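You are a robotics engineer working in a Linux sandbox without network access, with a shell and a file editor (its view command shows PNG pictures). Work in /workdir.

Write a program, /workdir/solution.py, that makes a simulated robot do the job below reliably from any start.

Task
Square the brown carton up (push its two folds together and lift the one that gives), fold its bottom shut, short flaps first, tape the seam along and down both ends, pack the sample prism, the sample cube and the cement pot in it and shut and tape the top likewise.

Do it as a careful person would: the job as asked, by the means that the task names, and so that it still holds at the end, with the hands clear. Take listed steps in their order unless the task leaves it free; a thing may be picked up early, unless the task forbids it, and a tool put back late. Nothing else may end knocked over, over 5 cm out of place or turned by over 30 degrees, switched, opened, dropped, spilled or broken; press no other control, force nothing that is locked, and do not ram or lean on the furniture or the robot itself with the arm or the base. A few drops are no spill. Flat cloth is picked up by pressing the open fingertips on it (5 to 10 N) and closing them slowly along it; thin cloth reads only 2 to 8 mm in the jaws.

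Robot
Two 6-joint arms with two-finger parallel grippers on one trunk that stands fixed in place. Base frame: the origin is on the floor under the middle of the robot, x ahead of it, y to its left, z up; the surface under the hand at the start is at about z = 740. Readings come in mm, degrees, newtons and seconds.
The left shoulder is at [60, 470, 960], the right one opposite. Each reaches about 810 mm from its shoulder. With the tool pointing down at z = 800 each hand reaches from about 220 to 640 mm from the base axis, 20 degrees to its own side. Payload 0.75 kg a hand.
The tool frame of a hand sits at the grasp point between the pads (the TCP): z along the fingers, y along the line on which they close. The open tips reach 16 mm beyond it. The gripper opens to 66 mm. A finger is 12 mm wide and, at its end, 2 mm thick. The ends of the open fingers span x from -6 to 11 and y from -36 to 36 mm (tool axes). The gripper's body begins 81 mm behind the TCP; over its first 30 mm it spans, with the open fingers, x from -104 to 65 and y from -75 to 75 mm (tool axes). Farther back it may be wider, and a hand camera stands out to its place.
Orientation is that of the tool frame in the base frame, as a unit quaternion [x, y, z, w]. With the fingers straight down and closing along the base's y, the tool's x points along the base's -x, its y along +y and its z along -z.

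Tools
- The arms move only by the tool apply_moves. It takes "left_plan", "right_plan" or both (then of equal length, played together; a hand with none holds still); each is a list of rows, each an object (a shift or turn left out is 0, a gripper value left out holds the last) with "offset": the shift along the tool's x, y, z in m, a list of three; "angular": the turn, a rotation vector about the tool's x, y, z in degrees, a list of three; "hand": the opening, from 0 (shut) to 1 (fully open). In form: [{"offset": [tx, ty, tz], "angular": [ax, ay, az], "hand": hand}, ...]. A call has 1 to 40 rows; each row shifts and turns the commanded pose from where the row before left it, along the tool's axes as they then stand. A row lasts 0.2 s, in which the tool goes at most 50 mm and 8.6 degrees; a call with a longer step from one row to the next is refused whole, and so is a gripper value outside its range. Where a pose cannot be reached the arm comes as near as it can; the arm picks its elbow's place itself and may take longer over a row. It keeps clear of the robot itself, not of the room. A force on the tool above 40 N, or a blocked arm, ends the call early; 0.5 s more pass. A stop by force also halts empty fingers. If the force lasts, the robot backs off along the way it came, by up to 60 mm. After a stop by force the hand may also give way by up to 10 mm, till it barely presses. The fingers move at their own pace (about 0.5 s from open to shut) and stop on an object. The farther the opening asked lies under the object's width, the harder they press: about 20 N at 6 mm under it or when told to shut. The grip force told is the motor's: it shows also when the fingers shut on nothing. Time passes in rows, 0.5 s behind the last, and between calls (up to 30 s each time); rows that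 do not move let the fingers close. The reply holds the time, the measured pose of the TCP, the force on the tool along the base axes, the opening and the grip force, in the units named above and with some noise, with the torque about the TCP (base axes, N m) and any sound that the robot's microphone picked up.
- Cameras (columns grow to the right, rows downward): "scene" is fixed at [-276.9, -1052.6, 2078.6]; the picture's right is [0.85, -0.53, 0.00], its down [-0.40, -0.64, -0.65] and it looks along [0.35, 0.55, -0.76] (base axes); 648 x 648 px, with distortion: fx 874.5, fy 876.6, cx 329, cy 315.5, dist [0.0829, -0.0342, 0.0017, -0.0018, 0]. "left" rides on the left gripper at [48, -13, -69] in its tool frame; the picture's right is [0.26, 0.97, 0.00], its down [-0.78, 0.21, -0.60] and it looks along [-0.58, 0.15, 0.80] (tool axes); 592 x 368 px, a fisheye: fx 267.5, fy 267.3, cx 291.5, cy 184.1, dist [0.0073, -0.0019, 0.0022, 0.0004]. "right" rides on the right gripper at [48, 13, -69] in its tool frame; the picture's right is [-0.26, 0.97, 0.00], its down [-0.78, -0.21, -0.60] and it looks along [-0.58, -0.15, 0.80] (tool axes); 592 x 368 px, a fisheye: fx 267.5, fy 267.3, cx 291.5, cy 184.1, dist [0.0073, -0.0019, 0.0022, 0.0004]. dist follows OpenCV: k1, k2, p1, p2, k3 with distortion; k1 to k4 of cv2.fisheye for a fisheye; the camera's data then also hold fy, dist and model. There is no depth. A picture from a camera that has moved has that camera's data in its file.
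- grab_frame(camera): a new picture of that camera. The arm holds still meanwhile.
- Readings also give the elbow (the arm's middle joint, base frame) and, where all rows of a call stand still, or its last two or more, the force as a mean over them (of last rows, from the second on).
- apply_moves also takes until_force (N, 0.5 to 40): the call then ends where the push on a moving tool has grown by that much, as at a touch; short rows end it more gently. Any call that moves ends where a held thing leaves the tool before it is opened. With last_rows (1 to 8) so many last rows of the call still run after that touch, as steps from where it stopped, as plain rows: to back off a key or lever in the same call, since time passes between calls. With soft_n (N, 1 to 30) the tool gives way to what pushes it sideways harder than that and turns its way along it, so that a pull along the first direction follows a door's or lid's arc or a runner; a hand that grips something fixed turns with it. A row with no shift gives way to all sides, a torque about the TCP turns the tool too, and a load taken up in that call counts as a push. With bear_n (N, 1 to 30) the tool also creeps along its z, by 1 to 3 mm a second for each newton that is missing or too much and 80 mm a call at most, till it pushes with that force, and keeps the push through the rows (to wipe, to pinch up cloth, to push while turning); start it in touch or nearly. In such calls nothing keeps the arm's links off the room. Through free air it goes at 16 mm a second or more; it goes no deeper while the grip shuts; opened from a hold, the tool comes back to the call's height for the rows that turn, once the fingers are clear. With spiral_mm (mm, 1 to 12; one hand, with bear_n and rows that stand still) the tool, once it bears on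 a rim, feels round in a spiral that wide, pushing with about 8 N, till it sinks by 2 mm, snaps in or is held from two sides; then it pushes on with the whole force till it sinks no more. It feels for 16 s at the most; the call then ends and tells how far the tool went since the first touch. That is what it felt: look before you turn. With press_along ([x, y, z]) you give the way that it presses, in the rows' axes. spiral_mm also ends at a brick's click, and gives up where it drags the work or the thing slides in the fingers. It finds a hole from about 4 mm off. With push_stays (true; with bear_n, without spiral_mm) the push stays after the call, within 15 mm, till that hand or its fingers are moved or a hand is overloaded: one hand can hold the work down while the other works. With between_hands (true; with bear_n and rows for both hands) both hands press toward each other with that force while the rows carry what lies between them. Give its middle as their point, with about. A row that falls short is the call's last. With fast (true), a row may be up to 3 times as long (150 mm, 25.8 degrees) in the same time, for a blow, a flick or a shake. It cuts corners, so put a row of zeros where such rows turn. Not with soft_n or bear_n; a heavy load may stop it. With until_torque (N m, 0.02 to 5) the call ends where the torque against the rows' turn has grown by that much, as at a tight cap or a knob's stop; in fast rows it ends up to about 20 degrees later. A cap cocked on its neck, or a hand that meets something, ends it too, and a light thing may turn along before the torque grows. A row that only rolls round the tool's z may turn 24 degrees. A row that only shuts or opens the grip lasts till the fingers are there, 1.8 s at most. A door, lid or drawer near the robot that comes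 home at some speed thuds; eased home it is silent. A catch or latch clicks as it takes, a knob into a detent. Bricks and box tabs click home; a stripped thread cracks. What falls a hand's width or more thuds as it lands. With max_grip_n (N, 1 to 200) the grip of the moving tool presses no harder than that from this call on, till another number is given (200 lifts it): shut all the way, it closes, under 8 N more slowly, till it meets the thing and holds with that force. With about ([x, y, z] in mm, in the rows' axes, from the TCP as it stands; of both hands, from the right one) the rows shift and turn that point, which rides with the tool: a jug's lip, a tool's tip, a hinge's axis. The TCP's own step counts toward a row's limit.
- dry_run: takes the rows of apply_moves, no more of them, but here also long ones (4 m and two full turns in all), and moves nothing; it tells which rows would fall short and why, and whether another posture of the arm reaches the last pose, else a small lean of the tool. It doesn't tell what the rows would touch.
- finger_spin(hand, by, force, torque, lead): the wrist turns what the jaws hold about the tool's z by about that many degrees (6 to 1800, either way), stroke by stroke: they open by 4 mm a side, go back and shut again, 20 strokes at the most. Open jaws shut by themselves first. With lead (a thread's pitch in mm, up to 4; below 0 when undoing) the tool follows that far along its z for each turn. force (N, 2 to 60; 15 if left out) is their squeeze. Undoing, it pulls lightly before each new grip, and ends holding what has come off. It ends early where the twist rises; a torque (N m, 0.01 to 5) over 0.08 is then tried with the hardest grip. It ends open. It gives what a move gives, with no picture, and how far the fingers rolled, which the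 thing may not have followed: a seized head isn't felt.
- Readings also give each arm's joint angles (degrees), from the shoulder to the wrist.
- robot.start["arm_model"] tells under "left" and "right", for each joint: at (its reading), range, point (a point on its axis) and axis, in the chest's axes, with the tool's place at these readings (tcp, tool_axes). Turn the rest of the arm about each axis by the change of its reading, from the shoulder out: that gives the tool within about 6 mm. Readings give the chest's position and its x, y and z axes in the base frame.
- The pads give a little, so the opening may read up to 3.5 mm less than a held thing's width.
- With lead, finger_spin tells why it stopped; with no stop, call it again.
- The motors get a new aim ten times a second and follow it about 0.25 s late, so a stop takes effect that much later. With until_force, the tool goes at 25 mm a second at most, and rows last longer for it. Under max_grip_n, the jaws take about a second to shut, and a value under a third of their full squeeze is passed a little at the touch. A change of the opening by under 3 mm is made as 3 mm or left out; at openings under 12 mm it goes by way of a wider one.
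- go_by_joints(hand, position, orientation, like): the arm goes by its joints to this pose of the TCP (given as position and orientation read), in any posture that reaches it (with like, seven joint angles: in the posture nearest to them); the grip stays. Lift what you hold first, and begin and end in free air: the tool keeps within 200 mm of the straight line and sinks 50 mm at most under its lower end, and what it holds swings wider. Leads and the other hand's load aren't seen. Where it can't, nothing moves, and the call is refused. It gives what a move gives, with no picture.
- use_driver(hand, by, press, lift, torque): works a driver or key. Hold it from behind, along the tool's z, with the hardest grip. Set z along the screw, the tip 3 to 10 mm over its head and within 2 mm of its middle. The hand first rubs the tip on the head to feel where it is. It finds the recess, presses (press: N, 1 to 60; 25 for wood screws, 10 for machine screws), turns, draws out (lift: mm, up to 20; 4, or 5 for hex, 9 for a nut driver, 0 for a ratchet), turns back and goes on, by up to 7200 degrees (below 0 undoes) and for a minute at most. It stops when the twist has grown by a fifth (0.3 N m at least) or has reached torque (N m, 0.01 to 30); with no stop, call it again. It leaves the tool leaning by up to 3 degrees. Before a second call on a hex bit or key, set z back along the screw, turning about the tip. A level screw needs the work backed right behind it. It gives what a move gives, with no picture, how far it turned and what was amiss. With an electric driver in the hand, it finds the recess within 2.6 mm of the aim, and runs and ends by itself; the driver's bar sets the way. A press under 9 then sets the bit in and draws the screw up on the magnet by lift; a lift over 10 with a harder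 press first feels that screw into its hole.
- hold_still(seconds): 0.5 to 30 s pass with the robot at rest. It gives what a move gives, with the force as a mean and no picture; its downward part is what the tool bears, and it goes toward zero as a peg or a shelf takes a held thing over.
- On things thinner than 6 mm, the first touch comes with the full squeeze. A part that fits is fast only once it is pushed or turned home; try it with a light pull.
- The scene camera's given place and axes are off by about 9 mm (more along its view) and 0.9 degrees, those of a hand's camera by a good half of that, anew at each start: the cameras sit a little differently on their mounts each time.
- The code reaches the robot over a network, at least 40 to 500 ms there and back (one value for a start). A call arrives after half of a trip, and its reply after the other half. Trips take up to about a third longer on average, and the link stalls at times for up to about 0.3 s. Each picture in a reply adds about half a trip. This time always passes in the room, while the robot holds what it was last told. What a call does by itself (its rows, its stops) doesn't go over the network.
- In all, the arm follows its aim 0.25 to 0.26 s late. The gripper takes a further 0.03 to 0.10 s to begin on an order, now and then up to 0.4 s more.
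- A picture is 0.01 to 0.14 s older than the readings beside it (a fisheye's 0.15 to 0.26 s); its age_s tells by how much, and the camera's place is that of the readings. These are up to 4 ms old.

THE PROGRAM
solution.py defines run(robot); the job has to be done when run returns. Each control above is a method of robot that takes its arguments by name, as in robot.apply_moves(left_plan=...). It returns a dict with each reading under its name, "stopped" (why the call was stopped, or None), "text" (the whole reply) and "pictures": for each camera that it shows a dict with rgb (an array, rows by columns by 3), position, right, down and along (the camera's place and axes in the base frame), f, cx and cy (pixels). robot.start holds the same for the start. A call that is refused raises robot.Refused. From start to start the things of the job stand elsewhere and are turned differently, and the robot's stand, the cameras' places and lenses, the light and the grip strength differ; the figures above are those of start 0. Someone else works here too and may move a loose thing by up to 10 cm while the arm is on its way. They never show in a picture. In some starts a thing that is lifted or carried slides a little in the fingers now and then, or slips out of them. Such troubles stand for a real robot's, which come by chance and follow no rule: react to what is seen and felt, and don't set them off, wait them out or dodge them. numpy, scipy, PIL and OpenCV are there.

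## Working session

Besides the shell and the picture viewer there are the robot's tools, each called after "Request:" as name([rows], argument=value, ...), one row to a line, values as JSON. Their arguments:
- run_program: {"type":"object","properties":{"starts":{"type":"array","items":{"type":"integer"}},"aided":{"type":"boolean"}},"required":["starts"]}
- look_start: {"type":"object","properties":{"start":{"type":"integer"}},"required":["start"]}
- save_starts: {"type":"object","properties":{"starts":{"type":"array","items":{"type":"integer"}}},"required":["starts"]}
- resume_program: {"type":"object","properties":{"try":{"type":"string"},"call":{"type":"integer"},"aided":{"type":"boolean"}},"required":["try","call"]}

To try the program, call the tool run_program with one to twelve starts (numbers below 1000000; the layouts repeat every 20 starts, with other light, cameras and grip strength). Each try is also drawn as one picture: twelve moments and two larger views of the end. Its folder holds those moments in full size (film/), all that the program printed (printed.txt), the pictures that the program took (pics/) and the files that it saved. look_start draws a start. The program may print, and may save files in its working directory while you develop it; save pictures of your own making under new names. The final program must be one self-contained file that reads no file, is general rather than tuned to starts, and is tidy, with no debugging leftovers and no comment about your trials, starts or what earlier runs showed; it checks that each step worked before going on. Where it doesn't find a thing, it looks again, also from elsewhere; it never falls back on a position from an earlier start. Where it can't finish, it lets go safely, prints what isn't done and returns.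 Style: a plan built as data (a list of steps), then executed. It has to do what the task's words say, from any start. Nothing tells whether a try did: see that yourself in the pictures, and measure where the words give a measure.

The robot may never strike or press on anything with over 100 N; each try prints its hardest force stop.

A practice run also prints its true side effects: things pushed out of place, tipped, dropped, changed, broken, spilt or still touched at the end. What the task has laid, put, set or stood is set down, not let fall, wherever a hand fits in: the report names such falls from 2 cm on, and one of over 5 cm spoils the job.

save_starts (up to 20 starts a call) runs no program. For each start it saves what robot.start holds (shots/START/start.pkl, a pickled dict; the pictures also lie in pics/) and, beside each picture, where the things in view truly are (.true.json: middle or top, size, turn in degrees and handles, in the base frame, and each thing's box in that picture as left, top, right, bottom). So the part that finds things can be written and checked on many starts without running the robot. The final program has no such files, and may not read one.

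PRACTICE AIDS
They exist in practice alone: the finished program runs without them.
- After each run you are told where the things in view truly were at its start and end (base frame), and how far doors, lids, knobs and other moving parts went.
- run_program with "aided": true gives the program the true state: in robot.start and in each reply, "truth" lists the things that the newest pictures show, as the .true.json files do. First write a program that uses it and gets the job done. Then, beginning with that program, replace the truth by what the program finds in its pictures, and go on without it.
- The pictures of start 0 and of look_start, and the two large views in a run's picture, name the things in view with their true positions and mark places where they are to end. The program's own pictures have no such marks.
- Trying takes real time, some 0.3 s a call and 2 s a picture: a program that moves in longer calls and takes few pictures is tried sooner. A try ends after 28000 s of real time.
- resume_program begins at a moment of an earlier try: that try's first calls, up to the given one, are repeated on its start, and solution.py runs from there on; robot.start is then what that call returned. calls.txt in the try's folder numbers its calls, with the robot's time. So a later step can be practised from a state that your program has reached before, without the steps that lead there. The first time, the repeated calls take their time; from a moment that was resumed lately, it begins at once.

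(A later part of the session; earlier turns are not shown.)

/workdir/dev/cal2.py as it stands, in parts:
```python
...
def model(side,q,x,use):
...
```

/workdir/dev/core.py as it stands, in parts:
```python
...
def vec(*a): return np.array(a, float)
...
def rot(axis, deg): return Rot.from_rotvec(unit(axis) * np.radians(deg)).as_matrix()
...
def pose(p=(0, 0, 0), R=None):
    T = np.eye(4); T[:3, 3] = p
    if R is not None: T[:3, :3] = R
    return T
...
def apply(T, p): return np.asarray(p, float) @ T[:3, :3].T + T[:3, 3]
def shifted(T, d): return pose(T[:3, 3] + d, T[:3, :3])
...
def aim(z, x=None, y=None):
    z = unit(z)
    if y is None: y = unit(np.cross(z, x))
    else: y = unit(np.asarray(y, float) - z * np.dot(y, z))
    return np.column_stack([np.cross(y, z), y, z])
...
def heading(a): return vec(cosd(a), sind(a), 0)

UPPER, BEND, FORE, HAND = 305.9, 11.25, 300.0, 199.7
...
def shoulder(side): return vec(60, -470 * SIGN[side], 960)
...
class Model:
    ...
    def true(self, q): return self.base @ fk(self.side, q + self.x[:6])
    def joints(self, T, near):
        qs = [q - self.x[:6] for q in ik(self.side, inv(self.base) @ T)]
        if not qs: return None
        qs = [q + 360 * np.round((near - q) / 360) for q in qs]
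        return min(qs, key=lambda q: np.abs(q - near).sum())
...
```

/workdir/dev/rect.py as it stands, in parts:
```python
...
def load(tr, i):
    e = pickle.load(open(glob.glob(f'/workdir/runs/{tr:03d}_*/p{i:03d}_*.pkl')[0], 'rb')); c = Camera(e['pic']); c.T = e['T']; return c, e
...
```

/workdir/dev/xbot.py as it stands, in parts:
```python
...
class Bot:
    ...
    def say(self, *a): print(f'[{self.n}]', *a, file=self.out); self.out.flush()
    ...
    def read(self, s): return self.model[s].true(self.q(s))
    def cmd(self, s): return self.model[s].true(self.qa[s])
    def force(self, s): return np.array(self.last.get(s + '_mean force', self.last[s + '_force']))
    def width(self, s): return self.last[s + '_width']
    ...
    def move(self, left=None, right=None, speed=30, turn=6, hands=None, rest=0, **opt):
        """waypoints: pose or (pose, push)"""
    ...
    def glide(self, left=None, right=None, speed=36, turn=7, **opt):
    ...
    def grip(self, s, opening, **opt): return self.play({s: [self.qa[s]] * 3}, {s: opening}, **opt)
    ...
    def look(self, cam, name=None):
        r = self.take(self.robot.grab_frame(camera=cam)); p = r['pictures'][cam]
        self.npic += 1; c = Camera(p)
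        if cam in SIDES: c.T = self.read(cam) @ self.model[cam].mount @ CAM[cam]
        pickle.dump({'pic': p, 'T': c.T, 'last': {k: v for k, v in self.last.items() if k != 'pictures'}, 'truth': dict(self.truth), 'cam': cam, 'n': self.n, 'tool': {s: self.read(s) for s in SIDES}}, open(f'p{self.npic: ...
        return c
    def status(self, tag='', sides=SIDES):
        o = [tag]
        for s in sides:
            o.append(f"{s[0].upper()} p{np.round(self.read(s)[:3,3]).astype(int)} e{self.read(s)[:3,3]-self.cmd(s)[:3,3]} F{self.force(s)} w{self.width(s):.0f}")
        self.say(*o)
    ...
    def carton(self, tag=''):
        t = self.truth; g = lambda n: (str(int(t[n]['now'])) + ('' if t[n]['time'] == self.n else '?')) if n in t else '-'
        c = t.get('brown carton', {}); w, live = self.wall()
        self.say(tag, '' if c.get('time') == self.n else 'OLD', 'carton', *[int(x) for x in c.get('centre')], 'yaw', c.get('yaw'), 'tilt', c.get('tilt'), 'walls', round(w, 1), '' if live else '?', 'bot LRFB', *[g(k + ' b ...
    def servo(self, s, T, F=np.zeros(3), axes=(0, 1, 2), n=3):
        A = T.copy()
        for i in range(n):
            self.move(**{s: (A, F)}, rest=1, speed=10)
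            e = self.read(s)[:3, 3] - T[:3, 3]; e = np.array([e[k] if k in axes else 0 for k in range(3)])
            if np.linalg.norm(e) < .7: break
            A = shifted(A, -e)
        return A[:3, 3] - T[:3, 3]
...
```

Request:
resume_program(try="runs/051_start14", call=225, aided=true)

```text
start 14: the program ran to its end; ended at 411 s after 27 calls; force stops 0; side effects: none; picture: runs/058_start14/film.png
truly, at the start (base frame, mm): brown carton middle [400.0, -165.0, 742.0], turned -90.0 degrees; sample prism middle [536.0, 168.0, 760.0], turned -50.0 degrees; brown carton inside top [350.0, -165.0, 828.0], turned -90.0 degrees; sample cube middle [318.0, 72.0, 765.0], turned -53.0 degrees; cement pot middle [417.0, 162.0, 763.0], turned 175.0 degrees; brown carton back wall middle [400.0, -335.0, 752.0], turned to 178.0 degrees (shut 90.0, open 0.0); brown carton right wall middle [400.0, -370.0, 745.0], turned to 2.0 degrees (shut 90.0, open 0.0); brown carton back top flap middle [499.0, -335.0, 752.0], turned to 0.0 degrees (shut 90.0, open 0.0); brown carton back bottom flap middle [301.0, -335.0, 752.0], turned to 0.0 degrees (shut 90.0, open 0.0); brown carton right top flap middle [495.0, -370.0, 745.0], turned to -0.0 degrees (shut 90.0, open 0.0); brown carton right bottom flap middle [305.0, -370.0, 745.0], turned to -0.0 degrees (shut 90.0, open 0.0); brown carton left wall middle [400.0, -130.0, 749.0], turned to 2.0 degrees (shut 90.0, open 0.0); brown carton front top flap middle [499.0, -165.0, 742.0], turned to 0.0 degrees (shut 90.0, open 0.0); brown carton front bottom flap middle [301.0, -165.0, 742.0], turned to 0.0 degrees (shut 90.0, open 0.0); brown carton left top flap middle [495.0, -130.0, 749.0],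 turned to 0.0 degrees (shut 90.0, open 0.0); brown carton left bottom flap middle [305.0, -130.0, 749.0], turned to 0.0 degrees (shut 90.0, open 0.0)
truly, at the end (base frame, mm): brown carton middle [406.0, -82.0, 797.0], turned -90.0 degrees; sample prism middle [536.0, 168.0, 760.0], turned -50.0 degrees; sample cube middle [289.0, 231.0, 765.0], turned -60.0 degrees; cement pot middle [417.0, 162.0, 763.0], turned 175.0 degrees; brown carton right top flap middle [319.0, -206.0, 892.0], turned to -0.0 degrees (shut 90.0, open 0.0); brown carton left top flap middle [319.0, 37.0, 892.0], turned to 0.9 degrees (shut 90.0, open 0.0); brown carton front top flap middle [405.0, -82.0, 896.0], turned to 1.2 degrees (shut 90.0, open 0.0); brown carton back top flap middle [232.0, -87.0, 896.0], turned to -0.9 degrees (shut 90.0, open 0.0); brown carton right wall middle [319.0, -206.0, 797.0], turned to 88.0 degrees (shut 90.0, open 0.0); brown carton left wall middle [319.0, 38.0, 797.0], turned to 88.0 degrees (shut 90.0, open 0.0); brown carton right bottom flap middle [318.0, -163.0, 746.0], turned to 89.9 degrees (shut 90.0, open 0.0); brown carton back wall middle [233.0, -87.0, 797.0], turned to 92.0 degrees (shut 90.0, open 0.0); brown carton left bottom flap middle [321.0, -6.0, 746.0], turned to 89.9 degrees (shut 90.0, open 0.0); brown carton back bottom flap middle [276.0, -87.0, 742.0], turned to 90.2 degrees (shut 90.0, open 0.0); brown carton front bottom flap middle [363.0, -81.0, 742.0], turned to 90.1 degrees (shut 90.0, open 0.0); blue tape gun middle [424.0, -607.0, 769.0], turned 10.0 degrees
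truly, parts that move: brown carton back wall turns from 90 (shut) to 0 (open) degrees: 178 at the start, 92 to 178 on the way, 92 at the end; brown carton right wall turns from 90 (shut) to 0 (open) degrees: 2 at the start, 2 to 88 on the way, 88 at the end; brown carton back top flap turns from 90 (shut) to 0 (open) degrees: 0 at the start, -1 to 0 on the way, -0.9 at the end; brown carton back bottom flap turns from 90 (shut) to 0 (open) degrees: 0 at the start, 0 to 90.4 on the way, 90.2 at the end; brown carton right top flap turns from 90 (shut) to 0 (open) degrees: -0 at the start, -0 to -0 on the way, -0 at the end; brown carton right bottom flap turns from 90 (shut) to 0 (open) degrees: -0 at the start, -0 to 93.2 on the way, 89.9 at the end; brown carton left wall turns from 90 (shut) to 0 (open) degrees: 2 at the start, 2 to 88 on the way, 88 at the end; brown carton front top flap turns from 90 (shut) to 0 (open) degrees: 0 at the start, 0 to 1.8 on the way, 1.2 at the end
```

```bash
cd /workdir; dev/lg | cut -c1-170; python3 dev/show.py 58
```

```text
[228]   ! {'right hand out of reach, approached as far as the arm can': "row 6 (row 6: the arm would meet the robot's body; short by 8.0 mm and 0.0 degrees)"}
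[229]   ! {'right hand out of reach, approached as far as the arm can': "row 1 (row 1: the arm would meet the robot's body; short by 6.0 mm and 0.0 degrees)"}
[230]   ! {'right hand out of reach, approached as far as the arm can': "row 1 (row 1: the arm would meet the robot's body; short by 4.0 mm and 0.0 degrees)"}
[231] 9  carton 236 -118 881 yaw -100.0 tilt 90 walls 87.9  bot LRFB 92 93 90 90 top 1? 0 1 -1
[231]       l [340.8   4.1 839.6] F[-1.1  2.1  1.7] q[-69.3 -72.5 -64.7] r [ 297.1 -280.7  849.9] F[-1.   0.5  1.7] q[-91.1 -83.6 -92.5]
[233] (880, 0)  carton 246 -121 896 yaw -99.0 tilt 90 walls 87.9  bot LRFB 92 93 90 90 top 1? 0 1? -1
[233]       l [339.8 -14.2 882.4] F[ 0.2 11.6 -4.3] q[-69.2 -68.9 -59.3] r [ 312.4 -260.4  881.2] F[  1.5 -11.9  -4.9] q[-84.4 -82.3 -85.4]
[235] (915, 0)  carton 272 -112 932 yaw -93.0 tilt 90 walls 87.9  bot LRFB 92 93 90 90 top 1? 0 1 -1
[235]       l [352.8   4.6 919.8] F[ 3.8  8.7 -3.5] q[-64.7 -65.6 -59.9] r [ 352.9 -243.3  915.2] F[ -0.2 -11.5  -4.4] q[-91.1 -81.  -67.6]
[237] (915, 0.25)  carton 306 -111 984 yaw -93.0 tilt 135 walls 87.9  bot LRFB 92? 92 90 90 top 1? 0 1 -1
[237]       l [354.1   6.1 918.6] F[-0.1 10.5 -3.2] q[-64.4 -65.  -14.5] r [ 351.5 -241.7  914.8] F[ -0.3 -11.7  -3.1] q[-91.6 -81.  -22.5]
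[239] (915, 0.5)  carton 368 -112 999 yaw -91.0 tilt 178 walls 87.9  bot LRFB 92? 91? 90 90 top 1 0 1 -1
[239]       l [355.5   6.9 919.4] F[ 1.6 10.9 -2.4] q[-64.5 -65.   30.3] r [ 350.  -241.1  915.4] F[ -1.4 -11.9  -2.2] q[-91.6 -81.   22.5]
[241] (915, 0.75)  carton 421 -112 967 yaw -89.0 tilt 135 walls 87.9  bot LRFB 90 91? 90 90 top 1 0 1 -1
[241]       l [356.6   6.8 923.2] F[-1.8 12.7 -0.2] q[-65.1 -65.   76.2] r [ 349.5 -240.8  916.8] F[ -3.4 -11.9  -2.4] q[-92. -81.  68.]
[243] (915, 1)  carton 435 -110 905 yaw -89.0 tilt 90 walls 87.9  bot LRFB 90 91? 90 90 top 1 0 1 -1
[243]       l [357.9   7.8 923.2] F[-0.7 12.3  1. ] q[-65.2 -65.3 120.8] r [ 348.2 -240.1  915.8] F[ -2.1 -11.9   0.9] q[-92.  -81.1 112.5]
[245] (870, 1)  carton 412 -85 861 yaw -91.0 tilt 90 walls 87.9  bot LRFB 90 91? 90 90 top 1 0 1 -1
[245]       l [341.   36.4 880.4] F[ 2.1 10.4  1.4] q[-66.9 -72.4 113.7] r [ 319.7 -210.3  870.6] F[ -0.6 -11.3   0.2] q[-79.8 -80.5  98.4]
[247] (845, 1)  carton 409 -84 834 yaw -92.0 tilt 90 walls 87.9  bot LRFB 90 91? 90 90 top 1 0 1 -1
[247]       l [338.9  38.7 851.3] F[-0.9 12.2  2.4] q[-66.2 -73.8 110.6] r [ 315.2 -208.4  846.4] F[ -3.1 -10.9   1.5] q[-79.5 -81.9  94.3]
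[249] (832, 1)  carton 410 -84 823 yaw -92.0 tilt 90 walls 88.0  bot LRFB 89 89 90 90 top 1 0 1 -1
[249]       l [341.4  38.2 840.4] F[-0.8 12.3  2.2] q[-65.8 -74.2 109.5] r [ 316.8 -208.7  834.3] F[ -3.5 -11.1   2.3] q[-79.1 -82.6  92.5]
[252] free  carton 406 -82 797 yaw -90.0 tilt 90 walls 88.0  bot LRFB 89 89 90 90 top 0 0 1 0
[252]       l [ 341.1   77.  1036.9] F[-0.3 -0.3 -2.2] q[-80.8 -67.8 139.1] r [ 311.8 -247.3 1030.9] F[-0.6  1.3 -1.7] q[-93.3 -79.3 134.5]
```

View /workdir/tmp/s.png

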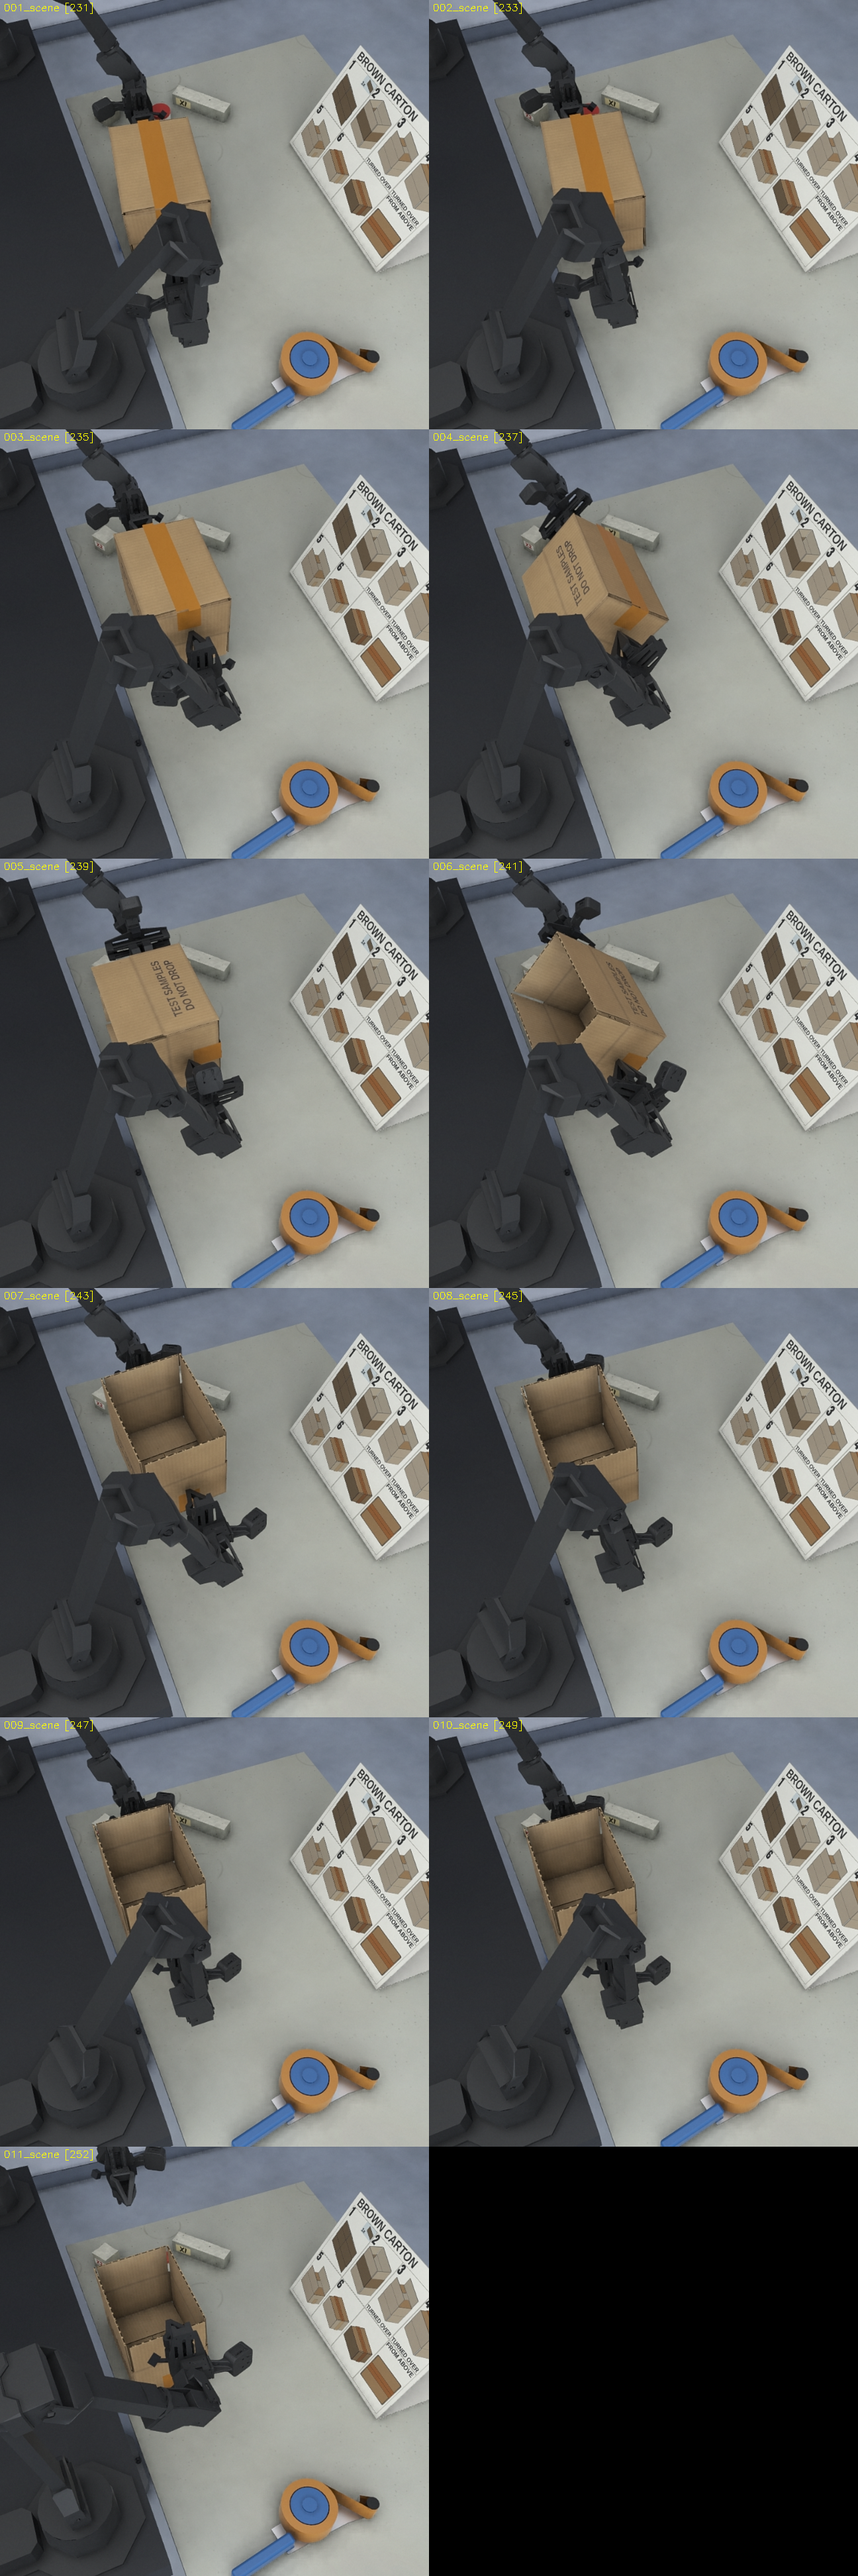

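```bash
cd /workdir
cat > tmp/t.py <<'E'
import json, glob, numpy as np
for S in range(20):
    T = {}
    for f in glob.glob(f'shots/{S}/pics/*.true.json'):
        d = json.load(open(f)); 
        for t in (d['things'] if 'things' in d else list(d.values())[0]): T[t['name']] = t
    g = lambda n: (lambda t: '(%d,%d,%d)' % (t['centre'][0], t['centre'][1], t.get('yaw') or 0) + ('d%d' % np.hypot(t['centre'][0]-60, t['centre'][1]-470) if 'sample' in n or 'pot' in n else ''))(T[n]) if n in T else '-'
    print(S, *[g(n) for n in ('brown carton', 'sample prism', 'sample cube', 'cement pot', 'blue tape gun', 'leaflet')])
print(sorted(T)); print(T['sample prism'], T['cement pot'], T['leaflet'])
E
python3 tmp/t.py
```

```text
0 (299,-120,-108) (467,183,-58)d498 (293,56,89)d475 (257,182,11)d348 - (604,-163,-86)
1 (403,-170,-65) (548,182,73)d566 (441,40,98)d574 (378,191,21)d423 - -
2 (282,-102,-107) (474,245,47)d471 (303,107,-111)d436 (248,230,139)d304 - (683,-131,-82)
3 (285,-77,-86) (542,85,-36)d616 (298,110,-45)d431 (366,203,167)d406 - -
4 (393,-97,-65) (533,240,53)d525 (423,108,70)d512 (389,239,21)d401 - -
5 (286,-157,-66) (571,40,-162)d667 (393,43,62)d541 (323,146,-66)d417 (441,-536,9) -
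6 (404,-76,-120) (505,213,64)d513 (389,176,-130)d441 (250,143,170)d378 - -
7 (307,-143,-81) (466,32,-65)d597 (611,36,-141)d701 (461,192,-106)d487 - -
8 (321,-219,-96) (458,96,-113)d546 (349,70,178)d493 (292,173,91)d376 - -
9 (359,-145,-55) (501,235,-130)d499 (297,252,-109)d322 (487,65,34)d588 - -
10 (376,-222,-83) (555,40,-159)d655 (316,174,-27)d391 (314,5,93)d529 (548,-618,30) (766,-228,-91)
11 (428,-152,-99) (659,99,51)d704 (403,93,10)d509 (538,189,44)d554 - -
12 (264,-231,-101) (405,203,169)d436 (340,-43,-169)d584 (319,97,141)d454 - (636,-195,-69)
13 (447,-94,-108) (496,125,-152)d555 (267,158,-87)d374 (379,236,70)d395 - -
14 (400,-165,-90) (536,168,-50)d563 (318,72,-53)d474 (417,162,175)d471 - -
15 (361,-83,-91) (458,196,-2)d483 (271,109,8)d418 (365,288,68)d355 - (746,-94,-105)
16 (400,-115,-90) (582,134,-57)d620 (466,58,-169)d578 (341,141,51)d432 - -
17 (347,-151,-71) (434,267,-100)d425 (364,112,-90)d469 (582,156,-134)d609 - -
18 (385,-118,-106) (539,69,-104)d624 (418,73,-10)d534 (347,185,173)d404 (496,-628,29) (769,-270,-92)
19 - (418,-19,159)d606 (592,47,9)d679 (469,83,-14)d563 (426,-657,5) -
['blue tape gun', 'brown carton back bottom flap', 'brown carton back top flap', 'brown carton back wall', 'brown carton front bottom flap', 'brown carton front top flap', 'brown carton inside', 'brown carton left bottom flap', 'brown carton left top flap', 'brown carton left wall', 'brown carton right bottom flap', 'brown carton right top flap', 'brown carton right wall', 'cement pot', 'sample cube', 'sample prism']Traceback (most recent call last):
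  File "/workdir/tmp/t.py", line 9, in <module>
    print(sorted(T)); print(T['sample prism'], T['cement pot'], T['leaflet'])
                                                                ~^^^^^^^^^^^
KeyError: 'leaflet'
```

```bash
cd /workdir; cat > dev/x40.py <<'E'
START = 14
def reachy(b, f, lean=0):
    while True:
        T = f(lean)
        if np.linalg.norm(T[:3, 3] - HAND * T[:3, 2] - apply(b.model['left'].base, shoulder('left'))) < 594: return T
        lean += 1
def main(b):
    c = vec(319.5, -84.3, 0); a = heading(-90); n = np.cross(Z, a)
    def inbox(al, nn, z, lean, tilt): return reachy(b, lambda l: pose(c + al*a + nn*n + z*Z, rot(a, -tilt) @ rot(n, -l) @ aim(-Z, x=-a)), lean)
    def rep(tag, k):
        t = b.truth[k]; b.say(tag, k, t['centre'], t.get('yaw'), t.get('tilt'), '' if t['time'] == b.n else 'OLD', 'tcp', b.read('left')[:3, 3], 'e', b.read('left')[:3, 3] - b.cmd('left')[:3, 3], 'F', b.force('left'), b.width('left')); b.carton()
    b.joints('right', vec(-10, -20, 90, 0, 90, 0)); b.joints('left', vec(30, 0, 80, 0, 90, 0))
    for k, p, yaw, top, wt, al, nn, lean, tilt, zs in (('sample prism', (536, 168), -50, 40, 5.5, -28, 38, 0, 24, 789), ('sample cube', (289, 231), -60, 50, 2.7, 16, -6, 10, 0, 794), ('cement pot', (417, 162), -40, 46, 1, -44, -4, 0, 0, 790)):
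        h = heading(yaw)
        G = lambda z, l=lean: reachy(b, lambda l: pose(vec(*p, z), rot(np.cross(Z, h), -l) @ aim(-Z, x=-h)), l)
        b.glide(left=G(860), hands={'left': 1}); b.move(left=G(815), rest=1); b.servo('left', G(740 + top - 4)); b.grip('left', 0, max_grip_n=200); rep('grip', k)
        LOAD['left'] = (wt, vec(0, 0, 15))
        b.move(left=G(860), speed=15, rest=1); b.look('scene'); rep('up', k)
        b.move(left=G(1015), speed=25)
        b.move(left=inbox(-22, nn * .6, 1015, 10, tilt), speed=25, rest=1); b.look('scene'); rep('over', k)
        for z in (950, 900, 860): b.move(left=inbox(-22, nn * (.6 if z > 900 else 1), z, 0, tilt), speed=15, rest=1); rep(z, k)
        b.look('left')
        b.move(left=inbox(al, nn, zs + 20, lean, tilt), speed=15, rest=1); rep('near', k)
        b.move(left=inbox(al, nn, zs, lean, tilt), speed=5, rest=1); rep('down', k)
        LOAD['left'] = (0, vec(0, 0, 15))
        b.move(left=inbox(al, nn, zs, lean, tilt), speed=5, rest=1); rep('unload', k)
        for w in (.75, .85, 1): b.grip('left', w)
        b.look('left'); rep('open', k)
        T = b.cmd('left'); b.move(left=shifted(T, -35 * T[:3, 2]), speed=10)
        b.move(left=[inbox(-22, nn * .6, z, 0, tilt) for z in (870, 930, 1000)], speed=20); b.look('left'); b.look('scene'); rep('out', k)
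E
python3 - <<'E'
import sys; sys.path.insert(0,'/workdir/dev'); exec(open('/workdir/dev/core.py').read())
a = heading(-90); n = np.cross(Z,a)
print(rot(a,-24) @ -Z, rot(n,-10) @ -Z)
E
dev/go x40.py 58
```

```text
[-0.4 -0.  -0.9] [ 0.  -0.2 -1. ]
runs/058_start14 call 252
```

```bash
cd /workdir; sed -i 's/rot(a, -tilt)/rot(a, tilt)/' dev/x40.py; dev/go x40.py 58
```

```text
runs/058_start14 call 252
```

Request:
resume_program(try="runs/058_start14", call=252, aided=true)

```text
start 14: the program ran to its end; ended at 524 s after 79 calls; force stops 1, the hardest at 40 N; side effects: sample prism was let fall 4 cm into its place; picture: runs/059_start14/film.png
truly, at the start (base frame, mm): brown carton middle [400.0, -165.0, 742.0], turned -90.0 degrees; sample prism middle [536.0, 168.0, 760.0], turned -50.0 degrees; brown carton inside top [350.0, -165.0, 828.0], turned -90.0 degrees; sample cube middle [318.0, 72.0, 765.0], turned -53.0 degrees; cement pot middle [417.0, 162.0, 763.0], turned 175.0 degrees; brown carton back wall middle [400.0, -335.0, 752.0], turned to 178.0 degrees (shut 90.0, open 0.0); brown carton right wall middle [400.0, -370.0, 745.0], turned to 2.0 degrees (shut 90.0, open 0.0); brown carton back top flap middle [499.0, -335.0, 752.0], turned to 0.0 degrees (shut 90.0, open 0.0); brown carton back bottom flap middle [301.0, -335.0, 752.0], turned to 0.0 degrees (shut 90.0, open 0.0); brown carton right top flap middle [495.0, -370.0, 745.0], turned to -0.0 degrees (shut 90.0, open 0.0); brown carton right bottom flap middle [305.0, -370.0, 745.0], turned to -0.0 degrees (shut 90.0, open 0.0); brown carton left wall middle [400.0, -130.0, 749.0], turned to 2.0 degrees (shut 90.0, open 0.0); brown carton front top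 flap middle [499.0, -165.0, 742.0], turned to 0.0 degrees (shut 90.0, open 0.0); brown carton front bottom flap middle [301.0, -165.0, 742.0], turned to 0.0 degrees (shut 90.0, open 0.0); brown carton left top flap middle [495.0, -130.0, 749.0], turned to 0.0 degrees (shut 90.0, open 0.0); brown carton left bottom flap middle [305.0, -130.0, 749.0], turned to 0.0 degrees (shut 90.0, open 0.0)
truly, at the end (base frame, mm): brown carton middle [353.0, -253.0, 797.0], turned -92.0 degrees; sample prism middle [386.0, -73.0, 760.0], turned -96.0 degrees; brown carton inside top [266.0, -251.0, 748.0], turned -92.0 degrees; sample cube middle [324.0, -104.0, 765.0], turned -91.0 degrees; cement pot middle [359.0, 118.0, 763.0], turned 151.0 degrees; brown carton left top flap middle [269.0, -131.0, 892.0], turned to -0.9 degrees (shut 90.0, open 0.0); brown carton front top flap middle [354.0, -253.0, 896.0], turned to -1.4 degrees (shut 90.0, open 0.0); brown carton left wall middle [269.0, -132.0, 797.0], turned to 87.9 degrees (shut 90.0, open 0.0); brown carton back top flap middle [179.0, -254.0, 896.0], turned to -0.8 degrees (shut 90.0, open 0.0); brown carton left bottom flap middle [270.0, -175.0, 745.0], turned to 89.8 degrees (shut 90.0, open 0.0); brown carton back wall middle [179.0, -254.0, 797.0], turned to 92.1 degrees (shut 90.0, open 0.0); brown carton front bottom flap middle [310.0, -252.0, 742.0], turned to 90.0 degrees (shut 90.0, open 0.0); brown carton right top flap middle [263.0, -375.0, 892.0], turned to -0.0 degrees (shut 90.0, open 0.0); brown carton back bottom flap middle [222.0, -255.0, 742.0], turned to 90.0 degrees (shut 90.0, open 0.0); brown carton right bottom flap middle [262.0, -332.0, 745.0], turned to 89.8 degrees (shut 90.0, open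 0.0); brown carton right wall middle [263.0, -375.0, 797.0], turned to 87.9 degrees (shut 90.0, open 0.0)
truly, parts that move: brown carton back wall turns from 90 (shut) to 0 (open) degrees: 178 at the start, 92 to 178 on the way, 92.1 at the end; brown carton right wall turns from 90 (shut) to 0 (open) degrees: 2 at the start, 2 to 88 on the way, 87.9 at the end; brown carton back top flap turns from 90 (shut) to 0 (open) degrees: 0 at the start, -1 to 0 on the way, -0.8 at the end; brown carton back bottom flap turns from 90 (shut) to 0 (open) degrees: 0 at the start, 0 to 90.4 on the way, 90 at the end; brown carton right top flap turns from 90 (shut) to 0 (open) degrees: -0 at the start, -0 to -0 on the way, -0 at the end; brown carton right bottom flap turns from 90 (shut) to 0 (open) degrees: -0 at the start, -0 to 93.2 on the way, 89.8 at the end; brown carton left wall turns from 90 (shut) to 0 (open) degrees: 2 at the start, 2 to 88 on the way, 87.9 at the end; brown carton front top flap turns from 90 (shut) to 0 (open) degrees: 0 at the start, -4.1 to 2.1 on the way, -1.4 at the end
```

```bash
cd /workdir; dev/lg | grep -v ' carton ' | cut -c1-190; dev/lg | grep ' carton ' | cut -c1-120 | uniq -f1
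```

```text
[259] grip sample prism [536.0, 168.0, 760.0] -50.0 0  tcp [535.6 168.  775.4] e [-0.4 -1.1  1.4] F [-0.1  0.   3.9] 39.6
[260]   ! {'stopped': 'stopped in row 7 (left hand): the arm was blocked; the commanded pose is now the measured one'}
[261] up sample prism [525.0, 174.0, 785.0] -50.0 5  tcp [526.1 173.8 801.1] e [ 8.5 -5.  23.3] F [ 0.5 -1.  -4.3] 39.6
[262]   ! {'stopped': 'stopped in row 5 (left hand): the force on the tool passed its limit at 40 N (the readings are from after the '}
[263]   ! {'stopped': 'stopped in row 5 (left hand): the arm was blocked; the commanded pose is now the measured one'}
[264] over sample prism [469.0, 149.0, 760.0] -58.0 0  tcp [469.4 147.4 774.9] e [ 8.4 -6.2 20.8] F [-2.1  2.6 -1.8] 39.6
[265] 950 sample prism [358.0, -62.0, 951.0] -93.0 27  tcp [352.1 -60.7 964.6] e [ 9.8  1.6 14.6] F [-4.  10.5 -7.8] 39.6
[266] 900 sample prism [378.0, -60.0, 906.0] -92.0 27  tcp [371.7 -58.5 919.1] e [14.2  3.8 19.1] F [ 0.2  2.9 -1.1] 39.6
[267] 860 sample prism [379.0, -61.0, 865.0] -92.0 27  tcp [373.2 -59.3 878.8] e [15.7  3.  18.8] F [ 1.6  0.6 -2.2] 39.6
[269] near sample prism [383.0, -65.0, 844.0] -94.0 29  tcp [376.6 -63.  856.7] e [19.1 -6.7 47.7] F [ 0.   3.8 21.4] 39.6
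[270] down sample prism [385.0, -69.0, 844.0] -95.0 30  tcp [378.8 -67.3 856.6] e [ 21.3 -11.   67.6] F [-6.6 18.  29.1] 39.6
[271] unload sample prism [379.0, -69.0, 816.0] -90.0 29  tcp [372.8 -67.6 828.9] e [ 15.3 -11.3  39.9] F [-0.2  4.  17.1] 39.6
[275] open sample prism [386.0, -73.0, 760.0] -97.0 0  tcp [372.6 -67.6 829. ] e [ 15.1 -11.3  40. ] F [ 1.3 -0.8 18. ] 65.8
[279] out sample prism [386.0, -73.0, 760.0] -97.0 0  tcp [ 345.3  -62.7 1012.3] e [ 3.  -0.4 12.3] F [-0.6  0.1 -1.6] 65.8
[285] grip sample cube [288.0, 231.0, 765.0] -60.0 0  tcp [288.  231.3 784.9] e [ 5.3 -2.8  7.3] F [ 1.1 -0.1  4.2] 49.5
[287] up sample cube [293.0, 229.0, 846.0] -60.0 0  tcp [292.5 228.8 865.9] e [ 3.5 -2.2  5.9] F [-0.4  1.  -6.1] 49.5
[290] over sample cube [317.0, -64.0, 1007.0] -90.0 7  tcp [ 316.4  -60.7 1027.5] e [ 0.5  1.6 12.5] F [-3.7  7.9 -5.6] 49.5
[291] 950 sample cube [320.0, -62.0, 940.0] -90.0 1  tcp [319.5 -62.1 960.9] e [ 3.6  0.2 10.9] F [-2.5  6.4 -4. ] 49.5
[292] 900 sample cube [319.0, -61.0, 891.0] -90.0 5  tcp [318.8 -62.8 911.7] e [ 5.3 -0.5 11.7] F [-3.9  8.1 -4.4] 49.5
[293] 860 sample cube [319.0, -62.0, 855.0] -90.0 8  tcp [319.5 -64.2 875.3] e [ 6.  -1.9 15.3] F [-1.9  3.7 -2.8] 49.5
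[295] near sample cube [321.0, -103.0, 808.0] -90.0 1  tcp [ 321.7 -102.7  828.8] e [ 8.2 -2.4 14.8] F [ 1.7 -1.2 -0.6] 49.5
[296] down sample cube [321.0, -104.0, 791.0] -90.0 1  tcp [ 320.8 -102.9  810.6] e [ 7.3 -2.6 16.6] F [-0.8  5.   1.8] 49.5
[297] unload sample cube [321.0, -104.0, 790.0] -90.0 1  tcp [ 321.1 -103.4  811.2] e [ 7.6 -3.1 17.2] F [0.2 1.6 8.2] 49.5
[301] open sample cube [324.0, -104.0, 765.0] -91.0 0  tcp [ 321.2 -105.   811. ] e [ 7.7 -4.7 17. ] F [-0.1  0.7  6.4] 65.6
[305] out sample cube [324.0, -104.0, 765.0] -91.0 0  tcp [ 319.2  -62.3 1009.6] e [3.3 0.  9.6] F [-0.5 -1.6 -2.8] 65.6
[311] grip cement pot [359.0, 118.0, 763.0] 151.0 0  tcp [414.5 161.4 779. ] e [ 7.4 -2.  10.8] F [ 1.2 -1.3  0.5] 0.0
[313] up cement pot [359.0, 118.0, 763.0] 151.0 0  tcp [420.8 160.9 868.8] e [ 3.8 -1.1  8.8] F [ 0.4 -0.8 -3.6] 0.0
[316] over cement pot [359.0, 118.0, 763.0] 151.0 0  tcp [ 319.2  -59.9 1027.6] e [ 2.1  2.4 12.6] F [-4.   7.3 -3.2] 0.0
[317] 950 cement pot [359.0, 118.0, 763.0] 151.0 0  tcp [321.6 -63.2 964.6] e [ 4.5 -0.9 14.6] F [-2.5  4.4 -0.2] 0.0
[318] 900 cement pot [359.0, 118.0, 763.0] 151.0 0  tcp [321.4 -62.7 913.9] e [ 5.9 -0.4 13.9] F [-3.8  9.  -1.2] 0.0
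[319] 860 cement pot [359.0, 118.0, 763.0] 151.0 0  tcp [322.1 -64.1 877.5] e [ 6.6 -1.8 17.5] F [ 0.9 -0.6  0.8] 0.0
[321] near cement pot [359.0, 118.0, 763.0] 151.0 0  tcp [321.4 -46.4 832.1] e [ 5.9 -6.1 22.1] F [ 3.6 -8.6  2.8] 0.0
[322] down cement pot [359.0, 118.0, 763.0] 151.0 0  tcp [324.2 -54.3 829. ] e [  8.7 -14.   39. ] F [-2.4  3.4 16.6] 0.0
[323] unload cement pot [359.0, 118.0, 763.0] 151.0 0  tcp [324.4 -54.6 829.1] e [  8.9 -14.3  39.1] F [-1.4  1.6 18. ] 0.0
[327] open cement pot [359.0, 118.0, 763.0] 151.0 0  tcp [323.7 -56.2 828.2] e [  8.2 -15.9  38.2] F [ 0.3 -2.7 18.4] 65.8
[331] out cement pot [359.0, 118.0, 763.0] 151.0 0  tcp [ 320.6  -63.5 1009. ] e [ 3.5 -1.2  9. ] F [-0.1 -0.2 -1.2] 65.8
[259]   carton 406 -82 797 yaw -90.0 tilt 90 walls 88.0  bot LRFB 89 89 90 90 top 0 0 1 0
[261]   carton 406 -82 797 yaw -90.0 tilt 90 walls 88.0  bot LRFB 89 89 90? 90 top 0 0 1 0
[265]   carton 353 -187 818 yaw -90.0 tilt 97 walls 88.0  bot LRFB 89 89 90? 90 top 2 0 1 0
[266]   carton 349 -191 797 yaw -90.0 tilt 90 walls 88.0  bot LRFB 89 89 90? 90 top 7 0 2 0
[267]   carton 349 -204 797 yaw -90.0 tilt 90 walls 88.0  bot LRFB 89 89 90? 90 top 4 0 2 0
[269]   carton 349 -206 797 yaw -90.0 tilt 90 walls 88.0  bot LRFB 89 89 90? 90 top 5 0 1 0
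[270]   carton 351 -209 797 yaw -90.0 tilt 90 walls 87.9  bot LRFB 89 89 90? 90 top 5 0 1 0
[271]   carton 350 -217 797 yaw -90.0 tilt 90 walls 87.9  bot LRFB 89 89 90? 90 top 11 0 -4 0
[279]   carton 349 -219 797 yaw -90.0 tilt 90 walls 87.9  bot LRFB 89 89 90 90 top 1 0 -1 0
[285]   carton 349 -219 797 yaw -90.0 tilt 90 walls 87.9  bot LRFB 89 89? 90? 90? top 1 0 -1 0
[290]   carton 349 -219 797 yaw -90.0 tilt 90 walls 87.9  bot LRFB 89 89 90 90 top 1 0 -1 0
[295]   carton 353 -252 797 yaw -92.0 tilt 90 walls 87.9  bot LRFB 89 89 90 90 top 1 0 -1 0
[296]   carton 353 -253 797 yaw -92.0 tilt 90 walls 87.9  bot LRFB 89 89 90 90 top 1 0 -1 0
[305]   carton 353 -253 797 yaw -92.0 tilt 90 walls 87.9  bot LRFB 89 89 90 90 top 0 0 -1 0
[311]   carton 353 -253 797 yaw -92.0 tilt 90 walls 87.9  bot LRFB 89 89? 90 90? top 0 0 -1 0
[316]   carton 353 -253 797 yaw -92.0 tilt 90 walls 87.9  bot LRFB 89 89 90 90 top 0 0 -1 0
[321]   carton 353 -253 797 yaw -92.0 tilt 90 walls 87.9  bot LRFB 89 89 90 90 top -1 0 -1 0
[322]   carton 353 -253 797 yaw -92.0 tilt 90 walls 87.9  bot LRFB 89 89 90 90 top 1 0 -1 0
[327]   carton 353 -253 797 yaw -92.0 tilt 90 walls 87.9  bot LRFB 89 89 90 90 top 2 0 -1 0
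[331]   carton 353 -253 797 yaw -92.0 tilt 90 walls 87.9  bot LRFB 89 89 90 90 top 0 0 -1 0
```

```bash
cd /workdir; python3 - <<'E'
import pickle, numpy as np
exec(open('dev/core.py').read())
L = pickle.load(open('runs/059_start14/log.pkl','rb'))
for e in L:
    if 258 <= e['n'] <= 266 or e['n'] in (285, 286, 288):
        r = e['r']
        if 'left_position' in r:
            q = np.delete(np.array(r['left_joint angles']), 2)
            print(e['n'], r['clock'], r['left_position'], 'q', q, 'qc', e['qc']['left'], 'F', r['left_force'], r['left_moment'], r['stopped'])
E
sed -n 258,264p runs/059_start14/calls.txt | cut -c1-300
```

```text
258 425.4 [535.5, 165.2, 775.3] q [ 34.2  55.7  54.9  -4.6  68.8 -17.7] qc [ 34.   55.3  54.8  -4.3  68.7 -18.2] F [1.2, -0.7, 1.5] [0.04, 0.17, 0.03] None
259 426.8 [535.3, 165.3, 775.0] q [ 34.1  55.7  55.   -4.4  68.8 -17.8] qc [ 34.   55.3  54.8  -4.3  68.7 -18.2] F [-1.9, 1.0, 4.7] [-0.15, 0.0, -0.01] None
260 428.8 [526.3, 172.2, 800.2] q [ 34.1  55.5  50.4  -4.3  78.9 -18.2] qc [ 34.1  55.5  50.4  -4.3  78.9 -18.2] F [0.5, -1.0, -4.3] [0.12, 0.07, -0.01] stopped in row 7 (left hand): the arm was blocked; the commanded pose is now the measured one
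262 430.5 [513.2, 177.6, 790.6] q [ 34.1  55.4  52.7  -3.4  79.7 -18.5] qc [ 34.1  55.4  52.7  -3.4  79.7 -18.5] F [1.1, -0.1, -4.5] [0.1, 0.13, 0.01] stopped in row 5 (left hand): the force on the tool passed its limit at 40 N (the readings are from after the stop); the commanded pose is now the measured one
263 432.1 [470.0, 145.7, 774.5] q [ 41.   52.9  61.2  -7.2  73.8 -17.9] qc [ 41.   52.9  61.2  -7.2  73.8 -17.9] F [-2.1, 2.6, -1.8] [0.13, -0.05, -0.07] stopped in row 5 (left hand): the arm was blocked; the commanded pose is now the measured one
265 437.3 [350.4, -66.3, 968.9] q [ 70.1  50.6  31.9 -26.9  86.3 -22.3] qc [ 70.9  49.2  33.6 -26.9  85.  -21.6] F [-4.0, 10.5, -7.8] [-0.11, -0.02, -0.07] None
266 438.9 [369.5, -64.9, 923.5] q [ 68.4  52.8  36.5 -27.5  80.2 -20. ] qc [ 69.4  52.3  38.  -27.4  78.8 -19.9] F [0.2, 2.9, -1.1] [0.02, 0.18, 0.04] None
285 463.5 [285.2, 227.5, 785.3] q [ 46.5  14.6 133.3   3.1  21.2 -21.7] qc [ 47.   15.1 133.9   2.6  20.4 -21. ] F [1.0, -0.6, 5.5] [0.38, -0.1, -0.02] None
286 465.5 [292.2, 227.1, 866.0] q [ 46.4   2.2 128.4  -0.2  38.6 -17.8] qc [ 46.5   1.4 128.2  -0.3  38.4 -18.1] F [-0.4, 1.0, -6.1] [-0.09, -0.06, -0.01] None
288 467.7 [294.0, 232.1, 1022.4] q [ 46.3 -11.4 110.6  -1.4  69.7 -16.2] qc [ 46.5 -11.9 109.9  -1.6  69.7 -15.9] F [1.7, -1.3, -5.2] [-0.11, -0.06, 0.02] None
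258 425.4 s apply_moves
259 426.8 s apply_moves
260 428.8 s apply_moves
261 428.9 s grab_frame
262 430.5 s apply_moves
263 432.1 s apply_moves
264 432.2 s grab_frame
```

```bash
cd /workdir; ls runs/059_start14/; python3 dev/show.py 59 0,1 ; python3 -c "
from PIL import Image; print(Image.open('/workdir/tmp/s.png').size)"; cat dev/show.py
```

```text
calls.txt
film
film.png
log.pkl
log.txt
p001_scene.pkl
p002_scene.pkl
p003_left.pkl
p004_left.pkl
p005_left.pkl
p006_scene.pkl
p007_scene.pkl
p008_scene.pkl
p009_left.pkl
p010_left.pkl
p011_left.pkl
p012_scene.pkl
p013_scene.pkl
p014_scene.pkl
p015_left.pkl
p016_left.pkl
p017_left.pkl
p018_scene.pkl
pics
printed.txt
solution.py
(1296, 4992)
#!/usr/bin/env python3
"""show.py try [pattern or indices] : montage of the saved pictures -> tmp/s.png"""
import sys, pickle, glob, numpy as np, cv2
import os
if os.path.exists('/workdir/tmp/s.png'): os.remove('/workdir/tmp/s.png')
d = glob.glob(f'/workdir/runs/{int(sys.argv[1]):03d}_*')[0]
fs = sorted(glob.glob(d + '/p[0-9]*.pkl'))
args = sys.argv[2:]; scale = 1; cols = None; crop = None
sel = []
for a in args:
    if a.startswith('x'): scale = float(a[1:])
    elif a.startswith('c') and a[1:].isdigit(): cols = int(a[1:])
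    elif a.startswith('@'): crop = [int(v) for v in a[1:].split(',')]
    elif a.isdigit(): sel += [f for f in fs if int(f.split('/')[-1][1:4]) == int(a)]
    elif '-' in a and a.replace('-', '').isdigit():
        lo, hi = map(int, a.split('-')); sel += [f for f in fs if lo <= int(f.split('/')[-1][1:4]) <= hi]
    else: sel += [f for f in fs if a in f.split('/')[-1]]
fs = sel or fs
ims = []
for f in fs:
    e = pickle.load(open(f, 'rb')); im = e['pic']['rgb'][:, :, ::-1].copy()
    if crop: im = im[crop[1]:crop[3], crop[0]:crop[2]]
    im = cv2.resize(im, None, fx=scale, fy=scale, interpolation=cv2.INTER_CUBIC if scale > 1 else cv2.INTER_AREA)
    cv2.putText(im, f.split('/')[-1][1:-4] + f" [{e['n']}]", (5, 16), 0, 0.5, (0, 255, 255), 1); ims.append(im)
W = (cols or max(1, int(1900 / max(i.shape[1] for i in ims)))) * max(i.shape[1] for i in ims)
rows = [[]]
for im in ims:
    if sum(i.shape[1] for i in rows[-1]) + im.shape[1] > W: rows.append([])
    rows[-1].append(im)
W = max(sum(i.shape[1] for i in r) for r in rows)
out = []
for r in rows:
    h = max(i.shape[0] for i in r); c = np.zeros((h, W, 3), np.uint8); x = 0
    for i in r: c[:i.shape[0], x:x + i.shape[1]] = i; x += i.shape[1]
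    out.append(c)
cv2.imwrite('/workdir/tmp/s.png', np.vstack(out))
```

```bash
cd /workdir; cat > dev/x41.py <<'E'
START = 14
def main(b):
    T = b.cmd('left'); S = shoulder('left')
    b.move(left=shifted(T, vec(-100, 60, 0)), speed=10, rest=1); b.status('dragged', ['left'])
    LOAD['left'] = (5.5, vec(0, 0, 15))
    b.move(left=shifted(T, vec(-100, 60, 120)), speed=10, rest=1); b.status('up', ['left'])
    h = heading(-25)
    for d in (400, 450, 480, 510, 540, 570):
        P = lambda z: pose(vec(S[0], S[1], z) + d * h, aim(-Z, x=-heading(-50)))
        b.move(left=P(880), speed=15, rest=2)
        q0 = b.q('left'); r = b.move(left=P(930), speed=8, rest=3)
        b.say(d, 'q', b.q('left')[1:3], 'moved', (b.q('left') - q0)[1:3], 'cmd-q', (b.qc['left'] - b.q('left'))[[1, 2, 4]], 'F', b.force('left'), 'e', b.read('left')[:3, 3] - P(930)[:3, 3])
        if r['stopped']: break
E
dev/go x41.py 59 259
```

```text
runs/059_start14 call 259
```

Request:
resume_program(try="runs/059_start14", call=259, aided=true)

```text
start 14: the program ran to its end; ended at 460 s after 14 calls; force stops 0; side effects: sp prism is still touched; picture: runs/060_start14/film.png
truly, at the start (base frame, mm): brown carton middle [400.0, -165.0, 742.0], turned -90.0 degrees; sample prism middle [536.0, 168.0, 760.0], turned -50.0 degrees; brown carton inside top [350.0, -165.0, 828.0], turned -90.0 degrees; sample cube middle [318.0, 72.0, 765.0], turned -53.0 degrees; cement pot middle [417.0, 162.0, 763.0], turned 175.0 degrees; brown carton back wall middle [400.0, -335.0, 752.0], turned to 178.0 degrees (shut 90.0, open 0.0); brown carton right wall middle [400.0, -370.0, 745.0], turned to 2.0 degrees (shut 90.0, open 0.0); brown carton back top flap middle [499.0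, -335.0, 752.0], turned to 0.0 degrees (shut 90.0, open 0.0); brown carton back bottom flap middle [301.0, -335.0, 752.0], turned to 0.0 degrees (shut 90.0, open 0.0); brown carton right top flap middle [495.0, -370.0, 745.0], turned to -0.0 degrees (shut 90.0, open 0.0); brown carton right bottom flap middle [305.0, -370.0, 745.0], turned to -0.0 degrees (shut 90.0, open 0.0); brown carton left wall middle [400.0, -130.0, 749.0], turned to 2.0 degrees (shut 90.0, open 0.0); brown carton front top flap middle [499.0, -165.0, 742.0], turned to 0.0 degrees (shut 90.0, open 0.0); brown carton front bottom flap middle [301.0, -165.0, 742.0], turned to 0.0 degrees (shut 90.0, open 0.0); brown carton left top flap middle [495.0, -130.0, 749.0], turned to 0.0 degrees (shut 90.0, open 0.0); brown carton left bottom flap middle [305.0, -130.0, 749.0], turned to 0.0 degrees (shut 90.0, open 0.0)
truly, at the end (base frame, mm): brown carton middle [406.0, -82.0, 797.0], turned -90.0 degrees; sample prism middle [580.0, 230.0, 918.0], turned -50.0 degrees; sample cube middle [289.0, 231.0, 765.0], turned -60.0 degrees; cement pot middle [417.0, 162.0, 763.0], turned 175.0 degrees; brown carton left top flap middle [319.0, 37.0, 892.0], turned to 0.9 degrees (shut 90.0, open 0.0); brown carton left wall middle [319.0, 38.0, 797.0], turned to 88.0 degrees (shut 90.0, open 0.0); brown carton front top flap middle [405.0, -82.0, 896.0], turned to 1.2 degrees (shut 90.0, open 0.0); brown carton right top flap middle [319.0, -206.0, 892.0], turned to -0.0 degrees (shut 90.0, open 0.0); blue tape gun middle [424.0, -607.0, 769.0], turned 10.0 degrees
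truly, parts that move: brown carton back wall turns from 90 (shut) to 0 (open) degrees: 178 at the start, 92 to 178 on the way, 92 at the end; brown carton right wall turns from 90 (shut) to 0 (open) degrees: 2 at the start, 2 to 88 on the way, 88 at the end; brown carton back top flap turns from 90 (shut) to 0 (open) degrees: 0 at the start, -0.9 to 0 on the way, -0.9 at the end; brown carton back bottom flap turns from 90 (shut) to 0 (open) degrees: 0 at the start, 0 to 90.2 on the way, 90.2 at the end; brown carton right top flap turns from 90 (shut) to 0 (open) degrees: -0 at the start, -0 to -0 on the way, -0 at the end; brown carton right bottom flap turns from 90 (shut) to 0 (open) degrees: -0 at the start, -0 to 89.9 on the way, 89.9 at the end; brown carton left wall turns from 90 (shut) to 0 (open) degrees: 2 at the start, 2 to 88 on the way, 88 at the end; brown carton front top flap turns from 90 (shut) to 0 (open) degrees: 0 at the start, 0 to 1.2 on the way, 1.2 at the end
```

```bash
cd /workdir; dev/lg | cut -c1-190
```

```text
[260] dragged L p[438 228 773] e[ 2.  -0.9 -1.1] F[ 5.4 -3.5 -2. ] w40
[261] up L p[436 228 893] e[-0.4 -0.7 -0.7] F[ 1.2  0.1 -8.6] w40
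[263] 400 q [12.3 99.6] moved [-3.9 -4.8] cmd-q [-2.3 -1.1  0.2] F [ 1.  -0.2 -8.4] e [ 1.1  1.  -0.9]
[265] 450 q [21.2 86.3] moved [-3.2 -4.6] cmd-q [-2.6 -1.2  0. ] F [ 1.6 -0.8 -8.6] e [ 0.   1.2 -1.2]
[267] 480 q [27.2 76.5] moved [-2.5 -5.5] cmd-q [-3.  -0.6 -0.3] F [ 2.6 -1.5 -7.9] e [ 1.6  1.2 -0.4]
[269] 510 q [33.3 66.1] moved [-2.7 -4.8] cmd-q [-2.9 -0.9 -0.1] F [ 1.7 -0.6 -8.8] e [0.9 0.6 0.2]
[271] 540 q [40.9 53. ] moved [-1.1 -7. ] cmd-q [-3.2 -0.9  0. ] F [ 2.2 -1.  -8.2] e [ 1.6  1.5 -1.3]
[273] 570 q [51.8 32.1] moved [  1.3 -12. ] cmd-q [-1.8  0.6 -1. ] F [-6.8  3.3 -6.7] e [1.7 1.4 2.1]
```

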